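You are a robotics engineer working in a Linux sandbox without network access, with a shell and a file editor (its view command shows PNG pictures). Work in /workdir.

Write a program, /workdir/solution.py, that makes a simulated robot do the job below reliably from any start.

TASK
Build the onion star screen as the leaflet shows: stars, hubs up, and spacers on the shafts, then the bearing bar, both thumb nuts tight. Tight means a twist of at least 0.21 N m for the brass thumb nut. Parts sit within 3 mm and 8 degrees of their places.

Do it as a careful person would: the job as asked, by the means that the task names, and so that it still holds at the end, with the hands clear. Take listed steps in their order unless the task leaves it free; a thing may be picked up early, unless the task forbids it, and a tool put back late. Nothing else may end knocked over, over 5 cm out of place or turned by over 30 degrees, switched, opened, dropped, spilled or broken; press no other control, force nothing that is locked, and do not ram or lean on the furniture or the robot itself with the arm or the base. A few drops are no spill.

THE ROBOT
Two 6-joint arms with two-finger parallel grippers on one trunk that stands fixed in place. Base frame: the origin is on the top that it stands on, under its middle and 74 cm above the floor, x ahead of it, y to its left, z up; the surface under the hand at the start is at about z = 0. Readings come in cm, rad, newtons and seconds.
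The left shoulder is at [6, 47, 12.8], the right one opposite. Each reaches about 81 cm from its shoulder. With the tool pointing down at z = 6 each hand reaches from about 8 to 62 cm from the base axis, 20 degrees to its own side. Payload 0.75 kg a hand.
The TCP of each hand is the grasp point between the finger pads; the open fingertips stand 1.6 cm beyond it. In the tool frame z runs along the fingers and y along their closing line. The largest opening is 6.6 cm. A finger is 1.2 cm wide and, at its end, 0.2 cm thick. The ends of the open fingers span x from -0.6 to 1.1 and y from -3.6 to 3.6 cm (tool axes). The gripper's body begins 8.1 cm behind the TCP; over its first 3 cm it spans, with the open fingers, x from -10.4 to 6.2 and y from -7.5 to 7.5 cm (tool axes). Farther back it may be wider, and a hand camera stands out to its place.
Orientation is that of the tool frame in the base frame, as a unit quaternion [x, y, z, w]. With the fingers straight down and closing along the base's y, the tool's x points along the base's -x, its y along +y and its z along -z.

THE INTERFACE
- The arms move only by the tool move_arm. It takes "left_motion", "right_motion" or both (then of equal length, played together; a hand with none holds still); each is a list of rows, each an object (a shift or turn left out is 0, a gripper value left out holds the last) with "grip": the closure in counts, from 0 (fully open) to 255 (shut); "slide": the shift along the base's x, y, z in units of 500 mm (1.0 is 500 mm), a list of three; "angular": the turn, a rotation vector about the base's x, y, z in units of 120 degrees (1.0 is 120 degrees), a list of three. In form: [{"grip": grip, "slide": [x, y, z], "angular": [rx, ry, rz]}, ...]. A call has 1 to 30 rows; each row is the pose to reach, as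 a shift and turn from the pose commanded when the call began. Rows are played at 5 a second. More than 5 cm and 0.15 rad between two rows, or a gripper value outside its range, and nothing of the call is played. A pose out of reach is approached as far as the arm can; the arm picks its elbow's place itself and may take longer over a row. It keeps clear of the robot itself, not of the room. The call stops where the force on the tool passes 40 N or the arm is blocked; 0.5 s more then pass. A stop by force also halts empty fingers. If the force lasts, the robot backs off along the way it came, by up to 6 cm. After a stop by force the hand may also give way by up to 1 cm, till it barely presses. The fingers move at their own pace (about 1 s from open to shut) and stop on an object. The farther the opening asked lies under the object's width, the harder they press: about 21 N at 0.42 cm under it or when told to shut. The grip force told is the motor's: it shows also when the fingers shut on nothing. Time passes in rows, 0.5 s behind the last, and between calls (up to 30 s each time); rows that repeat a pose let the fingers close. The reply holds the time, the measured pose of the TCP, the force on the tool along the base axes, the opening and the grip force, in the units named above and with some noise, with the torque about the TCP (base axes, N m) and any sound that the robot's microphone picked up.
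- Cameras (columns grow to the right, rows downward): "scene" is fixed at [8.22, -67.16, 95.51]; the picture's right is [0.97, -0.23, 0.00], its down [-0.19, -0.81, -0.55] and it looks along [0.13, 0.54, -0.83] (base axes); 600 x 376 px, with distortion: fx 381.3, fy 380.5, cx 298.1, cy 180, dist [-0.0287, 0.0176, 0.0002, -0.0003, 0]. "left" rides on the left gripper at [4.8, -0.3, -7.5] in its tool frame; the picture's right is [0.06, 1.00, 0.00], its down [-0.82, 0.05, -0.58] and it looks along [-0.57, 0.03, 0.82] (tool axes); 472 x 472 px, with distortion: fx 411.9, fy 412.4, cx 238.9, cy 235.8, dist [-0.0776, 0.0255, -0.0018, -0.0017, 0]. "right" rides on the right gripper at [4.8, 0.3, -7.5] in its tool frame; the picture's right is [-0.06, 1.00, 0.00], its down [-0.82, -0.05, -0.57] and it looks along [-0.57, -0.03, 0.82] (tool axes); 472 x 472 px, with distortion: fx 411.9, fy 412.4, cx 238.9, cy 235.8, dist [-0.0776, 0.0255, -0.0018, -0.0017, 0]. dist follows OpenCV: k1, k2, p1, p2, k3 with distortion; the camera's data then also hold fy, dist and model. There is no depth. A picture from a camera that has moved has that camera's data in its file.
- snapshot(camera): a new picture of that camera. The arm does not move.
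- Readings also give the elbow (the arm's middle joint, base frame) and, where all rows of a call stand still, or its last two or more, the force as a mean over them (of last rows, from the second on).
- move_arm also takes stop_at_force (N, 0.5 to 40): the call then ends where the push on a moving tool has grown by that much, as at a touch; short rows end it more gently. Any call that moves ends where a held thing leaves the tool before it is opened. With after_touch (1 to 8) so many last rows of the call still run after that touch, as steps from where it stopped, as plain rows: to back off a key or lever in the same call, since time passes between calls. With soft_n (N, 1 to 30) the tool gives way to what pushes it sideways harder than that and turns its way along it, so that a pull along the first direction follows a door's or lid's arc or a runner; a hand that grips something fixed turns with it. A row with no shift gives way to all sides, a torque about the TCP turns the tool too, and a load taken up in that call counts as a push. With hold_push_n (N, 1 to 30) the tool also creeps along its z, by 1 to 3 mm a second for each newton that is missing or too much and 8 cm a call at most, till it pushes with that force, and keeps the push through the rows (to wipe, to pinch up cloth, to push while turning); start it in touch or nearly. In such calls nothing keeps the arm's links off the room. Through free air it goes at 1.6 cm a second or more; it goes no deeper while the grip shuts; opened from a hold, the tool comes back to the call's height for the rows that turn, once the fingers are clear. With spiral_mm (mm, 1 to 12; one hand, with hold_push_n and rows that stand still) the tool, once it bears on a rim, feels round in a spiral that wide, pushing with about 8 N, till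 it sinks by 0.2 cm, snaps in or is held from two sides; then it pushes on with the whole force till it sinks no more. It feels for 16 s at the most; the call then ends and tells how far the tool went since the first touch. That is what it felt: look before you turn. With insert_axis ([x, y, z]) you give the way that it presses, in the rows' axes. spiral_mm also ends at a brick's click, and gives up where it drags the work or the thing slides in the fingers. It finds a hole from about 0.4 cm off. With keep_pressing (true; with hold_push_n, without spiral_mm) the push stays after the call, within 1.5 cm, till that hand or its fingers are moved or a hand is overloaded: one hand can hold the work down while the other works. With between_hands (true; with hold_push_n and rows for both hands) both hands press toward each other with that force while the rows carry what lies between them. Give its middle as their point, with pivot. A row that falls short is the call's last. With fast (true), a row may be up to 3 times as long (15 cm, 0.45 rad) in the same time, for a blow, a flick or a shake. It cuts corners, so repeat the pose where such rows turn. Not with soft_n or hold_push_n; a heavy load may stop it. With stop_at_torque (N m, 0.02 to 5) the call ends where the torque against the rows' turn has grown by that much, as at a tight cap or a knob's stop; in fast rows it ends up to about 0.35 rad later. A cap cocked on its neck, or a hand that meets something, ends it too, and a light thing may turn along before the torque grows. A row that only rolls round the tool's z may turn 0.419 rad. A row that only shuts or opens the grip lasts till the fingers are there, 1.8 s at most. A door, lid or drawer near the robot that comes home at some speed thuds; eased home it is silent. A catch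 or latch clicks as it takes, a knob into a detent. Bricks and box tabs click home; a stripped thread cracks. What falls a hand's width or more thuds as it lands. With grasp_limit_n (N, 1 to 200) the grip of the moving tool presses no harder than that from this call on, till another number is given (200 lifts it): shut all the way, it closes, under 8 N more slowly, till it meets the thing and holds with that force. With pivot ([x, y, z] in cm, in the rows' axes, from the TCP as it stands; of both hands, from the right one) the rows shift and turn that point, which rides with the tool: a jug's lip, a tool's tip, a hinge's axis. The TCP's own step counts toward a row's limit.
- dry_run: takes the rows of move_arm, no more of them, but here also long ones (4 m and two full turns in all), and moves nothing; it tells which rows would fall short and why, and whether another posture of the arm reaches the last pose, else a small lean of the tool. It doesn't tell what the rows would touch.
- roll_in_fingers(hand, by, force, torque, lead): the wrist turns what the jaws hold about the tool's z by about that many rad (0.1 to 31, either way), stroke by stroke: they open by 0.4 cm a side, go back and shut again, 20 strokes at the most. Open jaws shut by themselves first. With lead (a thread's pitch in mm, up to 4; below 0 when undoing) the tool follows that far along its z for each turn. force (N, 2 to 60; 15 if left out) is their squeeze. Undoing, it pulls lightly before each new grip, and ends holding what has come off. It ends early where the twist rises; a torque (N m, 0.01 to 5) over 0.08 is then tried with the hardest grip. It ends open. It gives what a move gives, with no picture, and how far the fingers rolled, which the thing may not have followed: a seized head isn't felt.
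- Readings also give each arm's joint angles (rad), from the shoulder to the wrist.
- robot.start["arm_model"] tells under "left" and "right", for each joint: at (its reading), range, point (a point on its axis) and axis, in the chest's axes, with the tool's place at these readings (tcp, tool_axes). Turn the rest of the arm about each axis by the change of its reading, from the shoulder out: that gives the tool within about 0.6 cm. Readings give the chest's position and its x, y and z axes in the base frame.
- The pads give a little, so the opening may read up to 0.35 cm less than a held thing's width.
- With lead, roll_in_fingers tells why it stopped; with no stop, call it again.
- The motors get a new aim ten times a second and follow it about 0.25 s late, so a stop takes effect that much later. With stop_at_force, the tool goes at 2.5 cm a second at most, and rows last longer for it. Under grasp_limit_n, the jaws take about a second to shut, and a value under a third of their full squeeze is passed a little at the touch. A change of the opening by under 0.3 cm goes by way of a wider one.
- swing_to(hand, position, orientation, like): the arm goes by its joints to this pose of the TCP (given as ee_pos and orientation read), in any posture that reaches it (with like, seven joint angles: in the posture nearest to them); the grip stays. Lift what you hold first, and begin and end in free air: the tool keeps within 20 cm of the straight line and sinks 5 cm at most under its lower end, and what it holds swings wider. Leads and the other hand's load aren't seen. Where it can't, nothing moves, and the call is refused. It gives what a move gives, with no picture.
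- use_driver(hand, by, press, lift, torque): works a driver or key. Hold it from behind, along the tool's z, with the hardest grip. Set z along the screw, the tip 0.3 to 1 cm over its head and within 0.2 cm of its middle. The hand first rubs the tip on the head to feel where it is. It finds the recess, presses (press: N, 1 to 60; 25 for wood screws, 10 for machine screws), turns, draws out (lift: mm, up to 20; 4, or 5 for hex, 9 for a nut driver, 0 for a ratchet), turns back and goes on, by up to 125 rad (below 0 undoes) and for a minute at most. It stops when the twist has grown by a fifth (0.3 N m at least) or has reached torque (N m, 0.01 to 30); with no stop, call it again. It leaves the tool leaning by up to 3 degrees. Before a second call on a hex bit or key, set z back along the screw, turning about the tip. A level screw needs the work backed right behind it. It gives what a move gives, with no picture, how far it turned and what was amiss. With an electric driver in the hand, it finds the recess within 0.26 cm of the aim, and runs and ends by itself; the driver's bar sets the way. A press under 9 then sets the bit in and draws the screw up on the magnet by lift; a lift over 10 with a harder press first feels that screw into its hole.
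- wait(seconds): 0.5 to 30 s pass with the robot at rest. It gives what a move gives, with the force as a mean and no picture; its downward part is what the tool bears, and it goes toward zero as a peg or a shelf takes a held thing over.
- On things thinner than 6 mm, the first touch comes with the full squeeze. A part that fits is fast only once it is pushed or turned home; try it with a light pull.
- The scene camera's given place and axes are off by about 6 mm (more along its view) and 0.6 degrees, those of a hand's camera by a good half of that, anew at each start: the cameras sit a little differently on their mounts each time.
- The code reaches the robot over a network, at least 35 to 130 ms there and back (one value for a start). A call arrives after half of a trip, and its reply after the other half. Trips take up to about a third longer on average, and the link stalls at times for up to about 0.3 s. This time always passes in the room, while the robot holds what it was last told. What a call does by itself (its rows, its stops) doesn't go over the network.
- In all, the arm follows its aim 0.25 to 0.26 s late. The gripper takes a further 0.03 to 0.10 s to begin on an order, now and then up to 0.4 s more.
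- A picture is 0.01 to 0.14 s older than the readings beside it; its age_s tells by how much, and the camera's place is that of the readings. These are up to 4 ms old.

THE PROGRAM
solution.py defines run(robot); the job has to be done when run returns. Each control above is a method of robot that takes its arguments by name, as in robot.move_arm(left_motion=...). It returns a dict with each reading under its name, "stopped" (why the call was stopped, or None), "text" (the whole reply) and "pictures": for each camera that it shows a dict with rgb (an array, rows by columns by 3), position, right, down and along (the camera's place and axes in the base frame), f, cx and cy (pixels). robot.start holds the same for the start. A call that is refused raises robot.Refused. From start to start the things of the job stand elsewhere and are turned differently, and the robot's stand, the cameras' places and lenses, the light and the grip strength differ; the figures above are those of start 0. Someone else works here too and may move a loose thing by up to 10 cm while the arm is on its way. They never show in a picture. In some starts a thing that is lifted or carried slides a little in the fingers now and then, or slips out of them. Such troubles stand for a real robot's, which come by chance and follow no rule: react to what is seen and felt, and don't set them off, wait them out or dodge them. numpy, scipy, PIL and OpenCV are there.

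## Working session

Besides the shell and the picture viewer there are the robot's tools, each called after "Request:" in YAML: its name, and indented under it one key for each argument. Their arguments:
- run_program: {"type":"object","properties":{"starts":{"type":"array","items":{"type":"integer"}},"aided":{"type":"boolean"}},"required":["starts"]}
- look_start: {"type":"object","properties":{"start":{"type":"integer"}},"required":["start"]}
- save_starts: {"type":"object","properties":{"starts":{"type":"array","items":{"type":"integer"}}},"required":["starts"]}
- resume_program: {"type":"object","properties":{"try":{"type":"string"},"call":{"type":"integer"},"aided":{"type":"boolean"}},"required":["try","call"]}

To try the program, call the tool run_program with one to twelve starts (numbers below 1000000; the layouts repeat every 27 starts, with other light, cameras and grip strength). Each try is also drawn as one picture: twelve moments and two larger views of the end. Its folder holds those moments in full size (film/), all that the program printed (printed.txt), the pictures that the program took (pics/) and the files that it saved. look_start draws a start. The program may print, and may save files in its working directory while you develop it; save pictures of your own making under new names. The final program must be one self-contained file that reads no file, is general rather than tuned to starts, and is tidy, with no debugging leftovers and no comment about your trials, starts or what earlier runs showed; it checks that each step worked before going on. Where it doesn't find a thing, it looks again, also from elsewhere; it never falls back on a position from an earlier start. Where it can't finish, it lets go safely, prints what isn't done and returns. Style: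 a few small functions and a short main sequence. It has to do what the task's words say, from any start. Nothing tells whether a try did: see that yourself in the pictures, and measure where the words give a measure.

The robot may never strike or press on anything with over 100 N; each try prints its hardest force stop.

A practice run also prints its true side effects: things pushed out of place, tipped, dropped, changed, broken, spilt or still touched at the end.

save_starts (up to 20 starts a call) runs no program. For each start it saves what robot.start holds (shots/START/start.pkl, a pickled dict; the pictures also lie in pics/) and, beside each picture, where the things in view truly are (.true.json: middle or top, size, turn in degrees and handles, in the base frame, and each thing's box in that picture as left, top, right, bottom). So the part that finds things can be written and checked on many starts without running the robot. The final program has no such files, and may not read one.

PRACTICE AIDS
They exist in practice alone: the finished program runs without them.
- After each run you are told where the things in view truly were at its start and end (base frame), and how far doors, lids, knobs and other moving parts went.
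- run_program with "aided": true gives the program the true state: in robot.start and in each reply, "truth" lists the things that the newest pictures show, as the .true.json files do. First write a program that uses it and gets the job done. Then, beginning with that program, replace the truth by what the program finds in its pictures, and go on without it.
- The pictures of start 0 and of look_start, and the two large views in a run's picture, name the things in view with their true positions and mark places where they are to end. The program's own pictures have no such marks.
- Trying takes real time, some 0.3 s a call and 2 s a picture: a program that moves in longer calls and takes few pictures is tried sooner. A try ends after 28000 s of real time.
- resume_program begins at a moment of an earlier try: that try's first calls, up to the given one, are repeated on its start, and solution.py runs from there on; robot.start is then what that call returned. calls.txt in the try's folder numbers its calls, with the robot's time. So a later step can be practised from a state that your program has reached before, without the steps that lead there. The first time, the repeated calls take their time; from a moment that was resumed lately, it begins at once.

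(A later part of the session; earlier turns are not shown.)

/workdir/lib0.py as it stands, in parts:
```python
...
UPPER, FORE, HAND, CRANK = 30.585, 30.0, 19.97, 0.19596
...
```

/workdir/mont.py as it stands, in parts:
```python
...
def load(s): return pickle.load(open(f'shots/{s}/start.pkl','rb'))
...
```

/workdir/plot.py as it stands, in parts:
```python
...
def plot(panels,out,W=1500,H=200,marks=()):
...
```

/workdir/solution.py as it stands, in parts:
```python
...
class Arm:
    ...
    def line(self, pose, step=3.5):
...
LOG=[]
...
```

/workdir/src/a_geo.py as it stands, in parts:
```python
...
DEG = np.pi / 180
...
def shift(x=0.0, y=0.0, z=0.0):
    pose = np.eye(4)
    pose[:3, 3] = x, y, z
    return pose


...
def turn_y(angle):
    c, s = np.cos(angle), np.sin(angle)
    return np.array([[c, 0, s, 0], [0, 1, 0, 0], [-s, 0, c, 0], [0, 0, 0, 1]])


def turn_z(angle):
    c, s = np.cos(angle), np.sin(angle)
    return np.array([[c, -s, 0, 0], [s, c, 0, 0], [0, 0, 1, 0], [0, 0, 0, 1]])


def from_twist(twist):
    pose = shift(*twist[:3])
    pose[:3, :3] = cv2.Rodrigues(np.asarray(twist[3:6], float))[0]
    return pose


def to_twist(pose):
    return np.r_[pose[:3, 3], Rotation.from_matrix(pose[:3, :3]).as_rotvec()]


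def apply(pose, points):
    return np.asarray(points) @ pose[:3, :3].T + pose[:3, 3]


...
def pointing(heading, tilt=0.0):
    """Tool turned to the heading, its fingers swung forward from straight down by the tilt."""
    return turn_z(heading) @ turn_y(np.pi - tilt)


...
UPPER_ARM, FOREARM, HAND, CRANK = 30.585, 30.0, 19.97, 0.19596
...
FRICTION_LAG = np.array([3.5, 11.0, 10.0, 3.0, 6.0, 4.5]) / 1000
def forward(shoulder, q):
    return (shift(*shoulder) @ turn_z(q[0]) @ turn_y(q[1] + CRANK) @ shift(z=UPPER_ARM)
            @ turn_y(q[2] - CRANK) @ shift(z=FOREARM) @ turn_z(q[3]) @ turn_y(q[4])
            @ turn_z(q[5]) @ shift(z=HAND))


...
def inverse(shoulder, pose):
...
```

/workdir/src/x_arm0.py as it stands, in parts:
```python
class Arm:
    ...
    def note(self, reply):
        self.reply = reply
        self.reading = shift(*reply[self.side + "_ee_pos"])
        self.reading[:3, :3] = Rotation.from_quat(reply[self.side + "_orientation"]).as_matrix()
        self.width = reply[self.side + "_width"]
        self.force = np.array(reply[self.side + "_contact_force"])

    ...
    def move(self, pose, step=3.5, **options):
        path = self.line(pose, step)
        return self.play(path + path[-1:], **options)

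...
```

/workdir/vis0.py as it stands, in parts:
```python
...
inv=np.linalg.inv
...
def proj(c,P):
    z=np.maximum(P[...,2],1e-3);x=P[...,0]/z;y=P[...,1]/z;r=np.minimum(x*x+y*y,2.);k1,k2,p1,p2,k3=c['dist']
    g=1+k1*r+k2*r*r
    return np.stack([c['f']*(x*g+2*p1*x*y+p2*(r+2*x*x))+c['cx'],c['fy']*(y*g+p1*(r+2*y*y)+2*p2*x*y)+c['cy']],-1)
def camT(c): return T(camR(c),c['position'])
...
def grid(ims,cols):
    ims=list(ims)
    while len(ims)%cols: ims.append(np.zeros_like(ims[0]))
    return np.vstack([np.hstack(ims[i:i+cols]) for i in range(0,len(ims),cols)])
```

View /workdir/view/a.png

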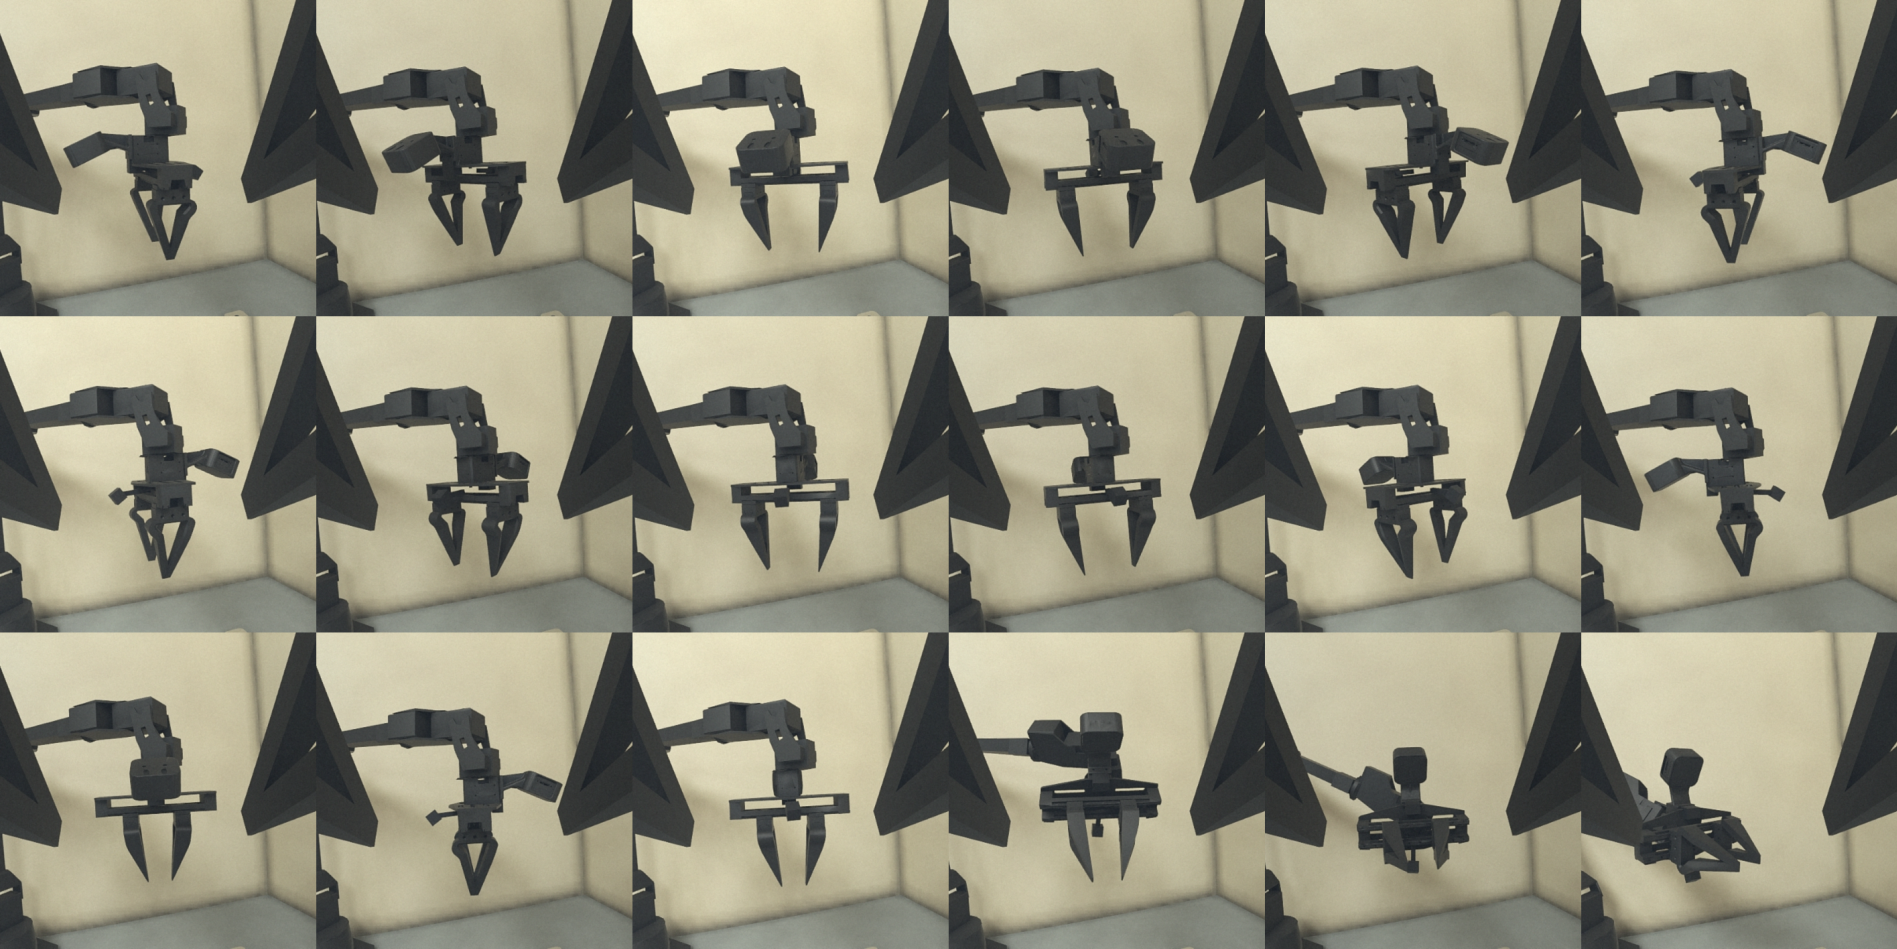

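View /workdir/view/b.png

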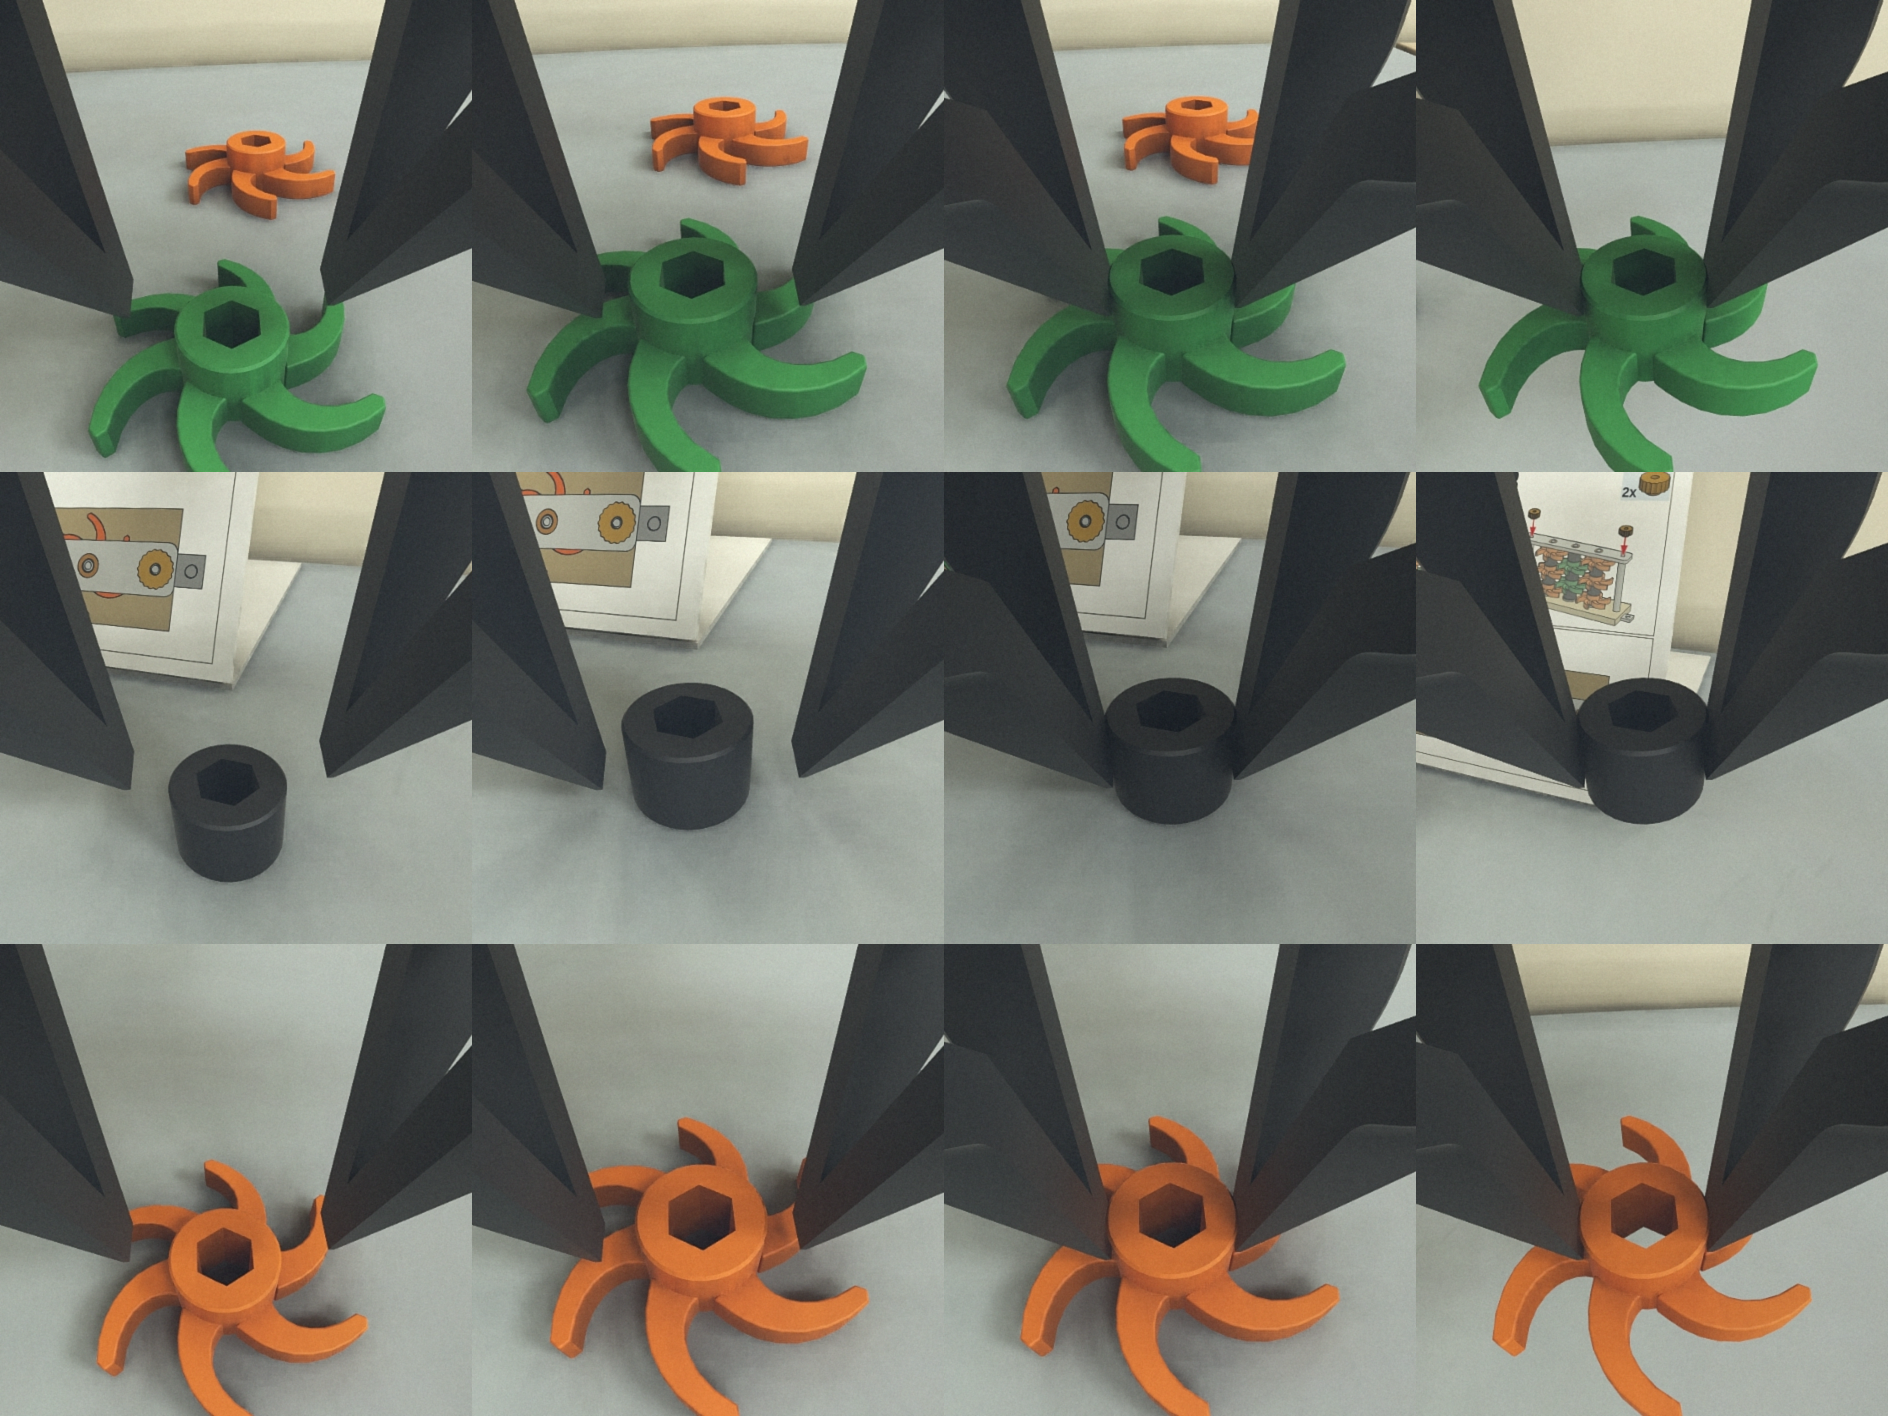

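```bash
cd /workdir; export OMP_NUM_THREADS=1; grep -n -i -B1 -A1 "stop\|block" runs/006_start0/calls.txt
cat > dev.py <<'E'
import pickle,sys
exec(open('src/a_geo.py').read())
from vis0 import proj,camT,sample,grid,draw,seg,circ,hidden,normals,search,inside,ray
from scipy.optimize import least_squares
SH={'left':np.array([6,47,12.8]),'right':np.array([6,-47,12.8])}
MOUNT={'left':from_twist([4.766,-0.3368,-7.4207,-0.4899,-0.4615,1.4601]),'right':from_twist([4.767,0.3308,-7.6369,-0.4693,-0.4979,1.5748])}
OFF={'left':np.array([.023,-.004,-.001,-.048,.023,-.055]),'right':np.array([-.025,-.007,.012,.068,-.007,-.057])}
DM={'left':[.082,.008,.196,.003,-.005,-.004],'right':[-.198,-.44,.28,-.002,0,.001]}
def truecam(c,s): return forward(SH[s],inverse(SH[s],camT(c)@inv(MOUNT[s]))+OFF[s])@MOUNT[s]@from_twist(DM[s])
E
python3 -c "
from dev import *
L=pickle.load(open('runs/006_start0/log.pkl','rb'))
for l in L[11:25]:
    P=l['pose']['left'];q=inverse(SH['left'],P);e=(shift(*SH['left'])@turn_z(q[0])@turn_y(q[1]+CRANK)@shift(z=UPPER_ARM))[:3,3];print(l['tag'],P[:3,3],q,e)
for s in SH:
  for k in (0,1,5):
    st=pickle.load(open(f'shots/{k}/start.pkl','rb'));P=shift(*st[s+'_ee_pos']);P[:3,:3]=Rotation.from_quat(st[s+'_orientation']).as_matrix();print(s,to_twist(inv(P)@camT(st['pictures'][s])))
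for l in L[::6]:
    s=l['side'];P=forward(SH[s],inverse(SH[s],l['pose'][s])-OFF[s]);print(l['tag'],s,to_twist(inv(P)@camT(l['cam'])))
H=[l for l in L if l['tag']=='hand']
ims=[]
for sel in(H[:11],H[11:]):
  g=np.stack(np.meshgrid(np.arange(-13,8,.15),np.arange(-9,9,.15),np.arange(-22,3,.15),indexing='ij'),-1);P=g.reshape(-1,3)
  for l in sel:
    c=l['cam'];m=cv2.dilate((c['rgb'].max(2)<135).astype(np.uint8),np.ones((3,3)))
    u=proj(c,apply(inv(truecam(c,'right'))@l['pose']['left'],P)).round().clip(0,471).astype(int);P=P[m[u[:,1],u[:,0]]>0]
  for a,b in((0,2),(1,2)):
    im=np.full((520,480,3),255,np.uint8)
    for k in range(-24,24):
        col=(150,150,255) if k%5==0 else (230,230,230);cv2.line(im,(280+k*20,0),(280+k*20,520),col);cv2.line(im,(0,450+k*20),(480,450+k*20),col)
    for p in np.unique(P[:,[a,b]],axis=0): cv2.circle(im,(int(280+p[0]*20),int(450+p[1]*20)),1,(0,0,0),-1)
    cv2.circle(im,(280,450),4,(0,0,255),-1);ims.append(im)
cv2.imwrite('view/a.png',grid(ims,4))
"
```

```text
hand [31.906 23.893 21.882] [-0.736 -0.039  1.648  0.012  1.535  2.677] [ 9.552 43.786 43.008]
hand [31.94  24.012 22.783] [-0.733 -0.039  1.619  0.013  1.568  1.099] [ 9.55  43.807 43.01 ]
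hand [31.955 24.16  21.504] [-0.723 -0.038  1.66   0.003  1.53  -0.464] [ 9.612 43.812 43.003]
hand [32.016 23.84  22.481] [-0.73  -0.035  1.624  0.004  1.556 -2.037] [ 9.652 43.733 42.99 ]
hand [30.124 17.994 25.192] [-0.517 -0.156  1.858 -0.775  1.257  1.407] [ 7.055 46.4   43.361]
hand [29.992 18.001 26.003] [-0.34  -0.126  2.173 -1.491  1.332  2.021] [ 8.014 46.288 43.31 ]
hand [30.336 18.266 26.   ] [-0.659 -0.47   2.491 -2.142  0.484  2.29 ] [-0.538 52.062 42.246]
bar [43.507 21.696 13.843] [-0.595  0.343  1.403  0.003  1.396 -0.594] [19.014 38.199 39.042]
bar [48.567 27.971 11.089] [-0.341  0.399  1.421 -0.191  1.312  1.277] [22.158 41.257 38.126]
bar [48.537 30.706  9.849] [-0.421  0.476  1.339  0.128  1.462  0.615] [23.373 39.213 36.737]
bar [48.681 25.972  6.65 ] [-0.317  0.427  1.565 -0.389  1.082  1.422] [22.959 41.443 37.639]
finger [29.876 46.834 12.938] [-0.028 -0.195  2.138  0.025  1.406 -0.022] [ 6.026 46.999 43.385]
finger [29.859 46.901 12.949] [-0.024 -0.196  2.138  0.024  1.406 -0.021] [ 6.002 47.    43.385]
finger [29.812 46.958 12.931] [-0.02  -0.196  2.139  0.022  1.407 -0.021] [ 6.001 47.    43.385]
left [ 4.817 -0.384 -7.416 -0.491 -0.461  1.459]
left [ 4.884 -0.285 -7.403 -0.491 -0.46   1.46 ]
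left [ 4.773 -0.349 -7.426 -0.49  -0.46   1.461]
right [ 4.81   0.312 -7.627 -0.47  -0.498  1.574]
right [ 4.736  0.324 -7.664 -0.469 -0.498  1.574]
right [ 4.86   0.337 -7.636 -0.468 -0.5    1.576]
hand right [ 4.603  0.305 -7.537 -0.469 -0.497  1.575]
hand right [ 4.631  0.286 -7.555 -0.469 -0.498  1.574]
hand right [ 4.62   0.312 -7.539 -0.469 -0.499  1.574]
bar left [ 4.781 -0.341 -7.436 -0.489 -0.462  1.46 ]
finger left [ 4.796 -0.371 -7.412 -0.491 -0.461  1.459]
star right [ 4.717  0.329 -7.653 -0.471 -0.5    1.574]
pre right [ 4.765  0.312 -7.632 -0.468 -0.496  1.576]
shut right [ 4.71   0.356 -7.64  -0.468 -0.5    1.575]
```

View /workdir/view/a.png

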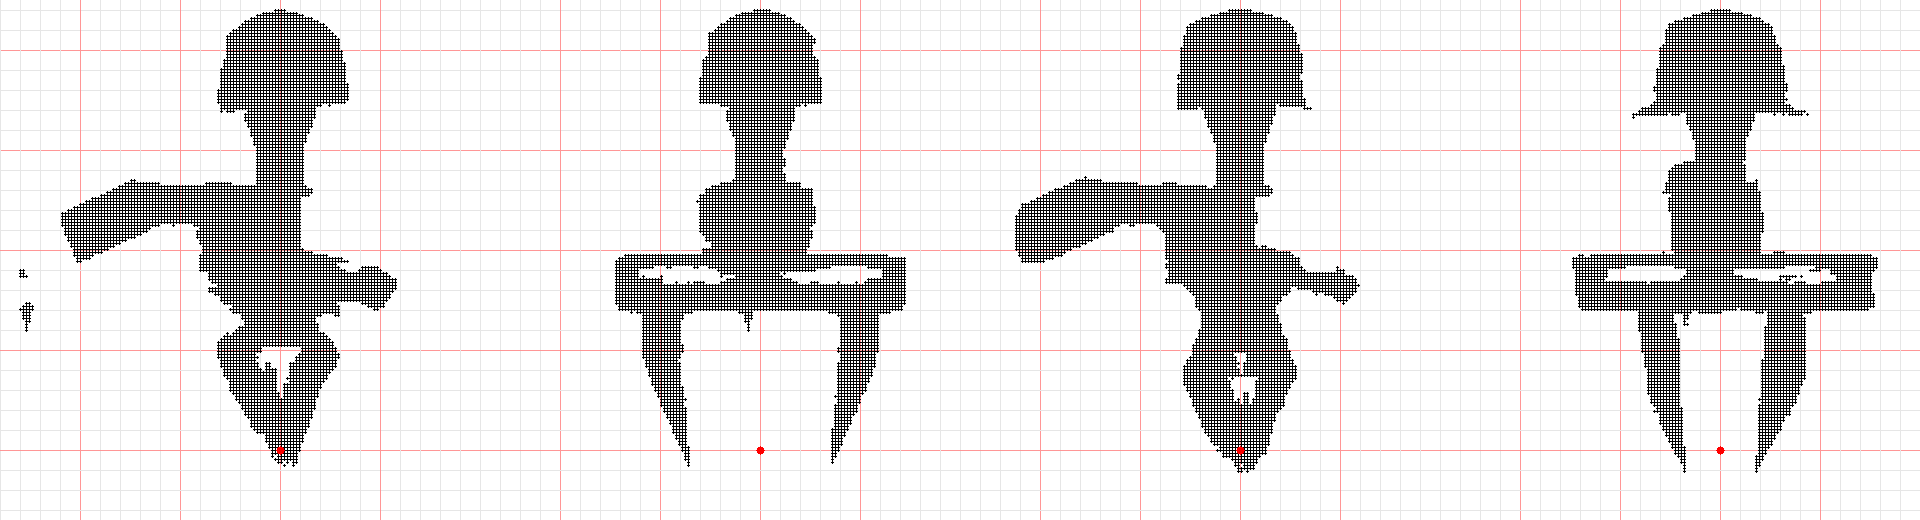

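```bash
cd /workdir; export OMP_NUM_THREADS=1
python3 -c "
from dev import *
L,F=pickle.load(open('runs/004_start0/log.pkl','rb'))
G,Ms,Q=pickle.load(open('geo5.pkl','rb'))
Fr=shift(G['fx'],G['fy'])@turn_z(G['yaw'])
for s in SH:
  I=[i for i in range(56) if L[i]['side']==s]
  def ee(l):
    P=shift(*l['last'][s+'_ee_pos']);P[:3,:3]=Rotation.from_quat(l['last'][s+'_orientation']).as_matrix();return P
  cam=lambda l:camT(l['res']['pictures'][s])@inv(MOUNT[s])
  def mix(l):
    P=cam(l);P[:3,3]=l['last'][s+'_ee_pos'];return P
  jj=lambda l:forward(SH[s],np.array(l['last'][s+'_joint angles'])[[0,1,3,4,5,6]]*([-1,1,1,-1,1,-1] if s=='left' else 1))
  print(np.array([np.r_[to_twist(inv(ee(L[i]))@cam(L[i]))[:3],to_twist(inv(jj(L[i]))@ee(L[i]))[:3],L[i]['res']['pictures'][s]['age_s']] for i in I[:8]+I[-3:]]))
  for name,f in(('cam',cam),('ee',ee),('mix',mix),('jj',jj)):
    Q={i:inverse(SH[s],f(L[i])) for i in I}
    def res(x):
        return np.concatenate([to_twist(shift(z=-14)@inv(Fr)@forward(SH[s],Q[i]+x[6:12]+x[12:]*(Q[i]-Q[I[-1]]))@MOUNT[s]@from_twist(x[:6])@Ms[i]@shift(z=14))*[1,1,1,20,20,20] for i in I]+[x[6:]*.1,x[:6]*([.1]*3+[5]*3)])
    r=least_squares(res,np.zeros(18),loss='cauchy',f_scale=.1);print(s,name,r.x[:3],r.x[12:],r.fun[:len(I)*6].reshape(-1,6).std(0))
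"
cat > src/x_exp2.py <<'E'
import pickle
def run(robot):
    A=Arm(robot,'right');LOG=[]
    A.move(shift(25,-10,22)@pointing(.3,.3))
    def raw(rows,tag):
        A.note(robot.move_arm(right_motion=[dict(slide=list(np.array(r[:3])/50),angular=list(np.array(r[3:])/(120*DEG))) for r in rows]))
        LOG.append((tag,np.array(A.reply['right_joint angles'])[[0,1,3,4,5,6]],A.reading))
    q=A.joints;P=forward(A.shoulder,q)
    def rel(dq):
        X=forward(A.shoulder,q+dq);return np.r_[(X-P)[:3,3],to_twist(X@inv(P))[3:]]
    z=np.zeros(6)
    for k in range(10): raw([[0,0,2,0,0,0]]*2+[z]*2,'z')
    for k in range(10): raw([[1,1,2,0,0,0]]*2+[z]*2,'xyz')
    b=rel(2*FRICTION_LAG+.006)
    for k in range(10): raw([b]*2+[z]*2,'j22')
    for k in range(10): raw([b]*4+[z]*5,'j45')
    for k in range(10): raw([b*t for t in(.5,1,1,1,.75,.5,.25,0,0)],'slow')
    b=rel(2*FRICTION_LAG+.02)
    for k in range(10): raw([b]*2+[z]*2,'big')
    for k in range(10): raw([b*t for t in(.5,1,1,1,.75,.5,.25,0.1,0,0)],'bigslow')
    for k in range(10): raw([[0,0,0,0,0,.05]]*2+[z]*2,'rz')
    for k in range(10): raw([[0,0,0,0.05,0,0]]*2+[z]*2,'rx')
    for j in range(3):
        for k in range(16): raw([np.eye(6)[3+j]*.002],'s%d'%j)
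    pickle.dump(LOG,open('log.pkl','wb'))
E
cat src/a_geo.py src/x_arm0.py src/x_exp2.py > solution.py
```

```text
[[-0.003 -0.003 -0.006  0.046 -0.035 -0.003  0.029]
 [-0.027  0.017  0.02   0.009 -0.015  0.001  0.025]
 [ 0.003 -0.01   0.016  0.003 -0.004  0.021  0.021]
 [-0.013 -0.001 -0.004 -0.007  0.058 -0.012  0.04 ]
 [ 0.001  0.022  0.033  0.001 -0.013  0.006  0.037]
 [-0.043  0.043 -0.006  0.017 -0.061 -0.041  0.032]
 [ 0.011 -0.014 -0.018 -0.007 -0.017  0.017  0.032]
 [-0.004  0.023  0.014 -0.052 -0.026 -0.044  0.016]
 [ 0.027 -0.021 -0.012 -0.019  0.033 -0.047  0.02 ]
 [-0.002 -0.027 -0.009  0.007  0.055  0.033  0.039]
 [ 0.001  0.017 -0.014 -0.066  0.047  0.013  0.023]]
left cam [0.079 0.044 0.166] [-0.001  0.001 -0.001  0.001  0.001 -0.   ] [0.032 0.028 0.02  0.02  0.023 0.008]
left ee [0.106 0.031 0.127] [-0.002  0.     0.     0.001  0.     0.   ] [0.031 0.033 0.02  0.02  0.034 0.018]
left mix [0.105 0.061 0.095] [-0.002 -0.    -0.     0.001  0.002 -0.   ] [0.028 0.031 0.018 0.02  0.023 0.008]
left jj [0.097 0.058 0.149] [-0.     0.002  0.002  0.002  0.003  0.   ] [0.046 0.034 0.039 0.027 0.027 0.017]
[[-0.011  0.009 -0.015  0.013  0.002  0.004  0.017]
 [ 0.028  0.006 -0.01  -0.015 -0.002  0.016  0.036]
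 [-0.026  0.009  0.022 -0.025 -0.01  -0.022  0.031]
 [-0.029 -0.014  0.023  0.02   0.034  0.018  0.017]
 [-0.    -0.04   0.006 -0.     0.002 -0.032  0.046]
 [ 0.04  -0.003 -0.04   0.006 -0.     0.019  0.03 ]
 [ 0.08  -0.02   0.008 -0.054  0.035 -0.003  0.035]
 [-0.028  0.008 -0.006 -0.014 -0.028  0.019  0.047]
 [ 0.032  0.009 -0.028 -0.038 -0.076 -0.004  0.038]
 [ 0.005  0.027  0.003 -0.04  -0.055  0.037  0.046]
 [ 0.01   0.009 -0.041 -0.044  0.009  0.053  0.021]]
right cam [-0.161 -0.418  0.373] [ 0.006  0.004 -0.001 -0.004 -0.003  0.002] [0.021 0.027 0.035 0.026 0.029 0.018]
right ee [-0.187 -0.465  0.408] [ 0.005  0.004 -0.001  0.    -0.003  0.002] [0.023 0.021 0.029 0.025 0.03  0.021]
right mix [-0.183 -0.456  0.395] [ 0.006  0.003 -0.001  0.001 -0.003  0.002] [0.018 0.019 0.031 0.022 0.024 0.014]
right jj [-0.18  -0.449  0.395] [ 0.006  0.002 -0.002  0.002 -0.003  0.002] [0.037 0.03  0.041 0.027 0.031 0.02 ]
```

Request:
run_program:
  starts: [0]
  aided: true

```text
start 0: the program ran to its end; ended at 198 s after 139 calls; force stops 0; side effects: none; picture: runs/007_start0/film.png
truly, at the start (base frame, cm): cleaning star middle [13.8, 24.6, 1.1], turned 81.0 degrees; hex spacer middle [38.9, -20.4, 1.1], turned 113.0 degrees; cleaning star middle [9.7, -13.1, 1.1], turned 162.0 degrees; hex spacer middle [23.1, -5.9, 1.1], turned 88.0 degrees; cleaning star middle [30.4, 19.3, 1.1], turned -176.0 degrees; hex spacer middle [42.6, -12.5, 1.1], turned -20.0 degrees; cleaning star middle [47.2, -47.1, 1.1], turned -90.0 degrees; hex spacer middle [48.2, -11.1, 1.1], turned -115.0 degrees; cleaning star middle [14.0, 4.1, 1.1], turned 159.0 degrees; hex spacer middle [57.5, 27.0, 1.1], turned -88.0 degrees; cleaning star middle [35.0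, -45.3, 1.1], turned -33.0 degrees; hex spacer middle [47.2, -29.2, 1.1], turned 58.0 degrees; cleaning star middle [27.0, -28.5, 1.1], turned 58.0 degrees; hex spacer middle [39.3, -1.6, 1.1], turned -29.0 degrees; cleaning star middle [32.9, 34.0, 1.1], turned 151.0 degrees; bearing bar middle [48.8, 21.7, 1.8], turned -90.0 degrees
truly, at the end (base frame, cm): cleaning star middle [13.8, 24.6, 1.1], turned 81.0 degrees; hex spacer middle [38.9, -20.4, 1.1], turned 113.0 degrees; hex spacer middle [23.1, -5.9, 1.1], turned 88.0 degrees; cleaning star middle [30.4, 19.3, 1.1], turned -176.0 degrees; hex spacer middle [42.6, -12.5, 1.1], turned -20.0 degrees; cleaning star middle [47.2, -47.1, 1.1], turned -90.0 degrees; hex spacer middle [48.2, -11.1, 1.1], turned -115.0 degrees; cleaning star middle [14.0, 4.1, 1.1], turned 159.0 degrees; hex spacer middle [57.5, 27.0, 1.1], turned -88.0 degrees; cleaning star middle [35.0, -45.3, 1.1], turned -33.0 degrees; hex spacer middle [47.2, -29.2, 1.1], turned 58.0 degrees; cleaning star middle [27.0, -28.5, 1.1], turned 58.0 degrees; hex spacer middle [39.3, -1.6, 1.1], turned -29.0 degrees; cleaning star middle [32.9, 34.0, 1.1], turned 151.0 degrees; bearing bar middle [48.8, 21.7, 1.8], turned -90.0 degrees; brass thumb nut middle [41.5, 4.6, 0.8], turned 112.0 degrees
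```

```bash
cd /workdir; cat > pj.py <<'E'
from dev import *;from plot import plot;import glob
F=pickle.load(open(sorted(glob.glob('runs/*/log.pkl'))[-1],'rb'))
p=np.array([f[2][:3,3] for f in F]);q=np.array([f[1] for f in F]);qi=np.array([inverse(SH['right'],f[2]) for f in F])
m=[i for i in range(1,len(F)) if F[i][0]!=F[i-1][0]]
plot([('xyz'[k],(p[:,k]-p[0,k])*10) for k in range(3)]+[('q%d'%k,(np.c_[qi[:,k],q[:,k]]-q[0,k])*1000) for k in range(6)],'view/a.png',marks=m,H=110)
E
python3 pj.py
```

```text
(no output)
```

View /workdir/view/a.png

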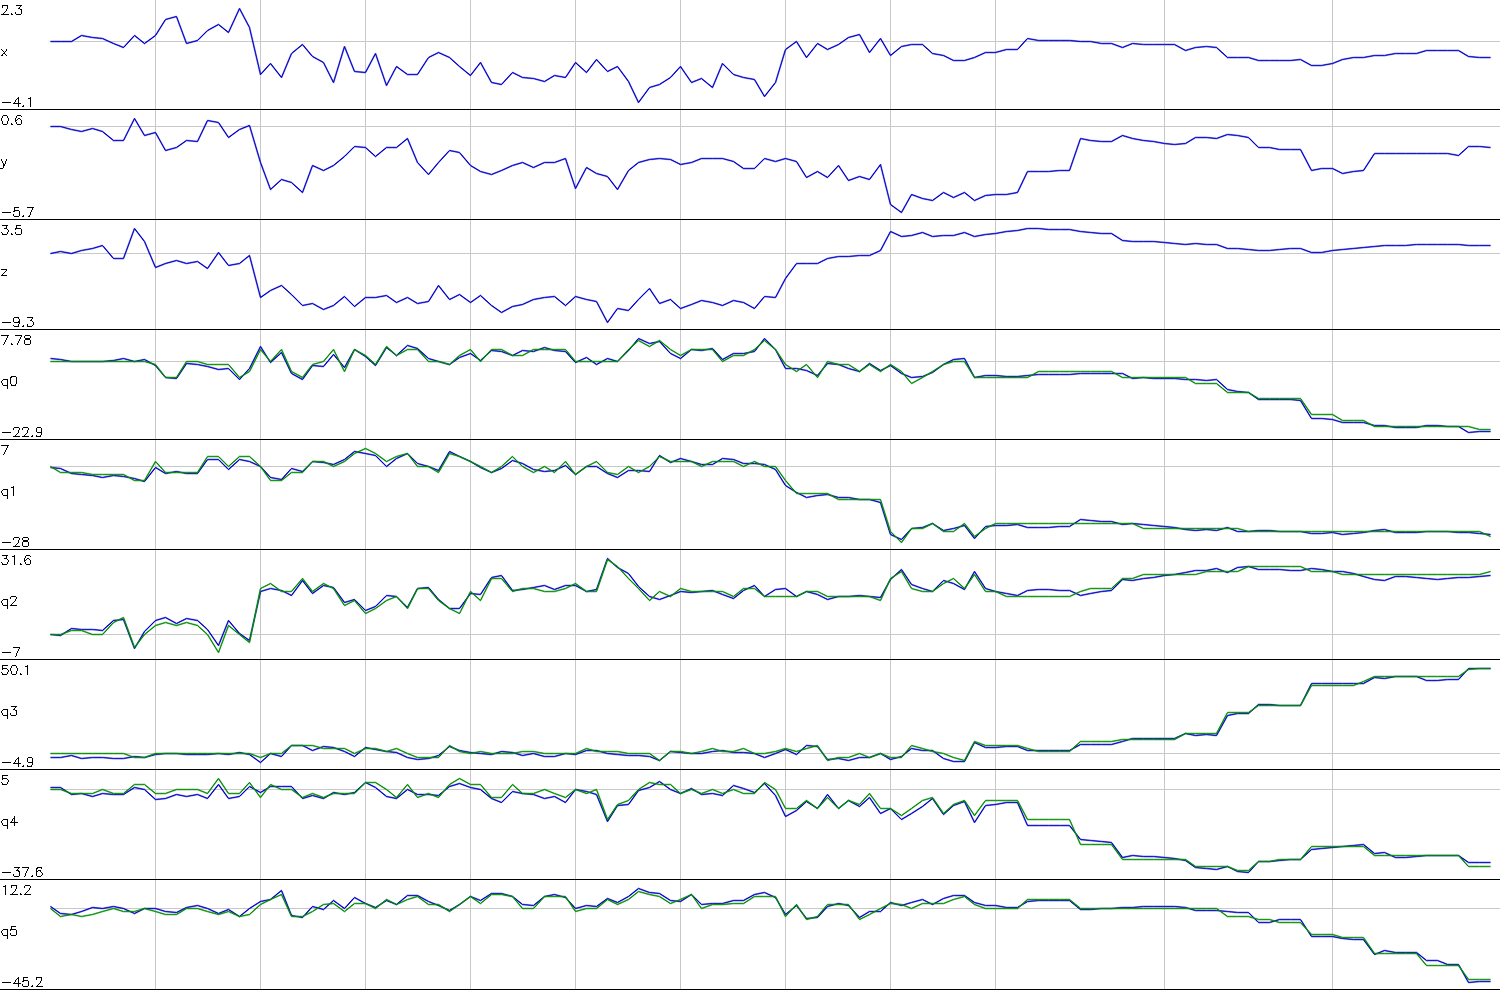

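```bash
cd /workdir; export OMP_NUM_THREADS=1
python3 -c "
from dev import *
L=pickle.load(open('runs/006_start0/log.pkl','rb'))
H=[l for l in L if l['tag'] in('finger',)];print([l['width']['left'] for l in H])
ims=[l['cam']['rgb'][...,::-1] for l in (H[0],H[2],H[3],H[4])]
ims+=[l['cam']['rgb'][...,::-1] for l in L if l['tag']=='nut']+[l['cam']['rgb'][...,::-1] for l in L if l['tag']=='bar'][1::2]
cv2.imwrite('view/a.png',grid(ims,4))
ims=[cv2.resize(pickle.load(open(f'shots/{s}/start.pkl','rb'))['pictures']['left']['rgb'][::-1,::-1,::-1],(210,210),interpolation=cv2.INTER_AREA) for s in range(27)]
cv2.imwrite('view/b.png',grid(ims,9))
"
```

```text
[6.59, 4.99, 4.0, 3.01, 1.98, 0.0]
```

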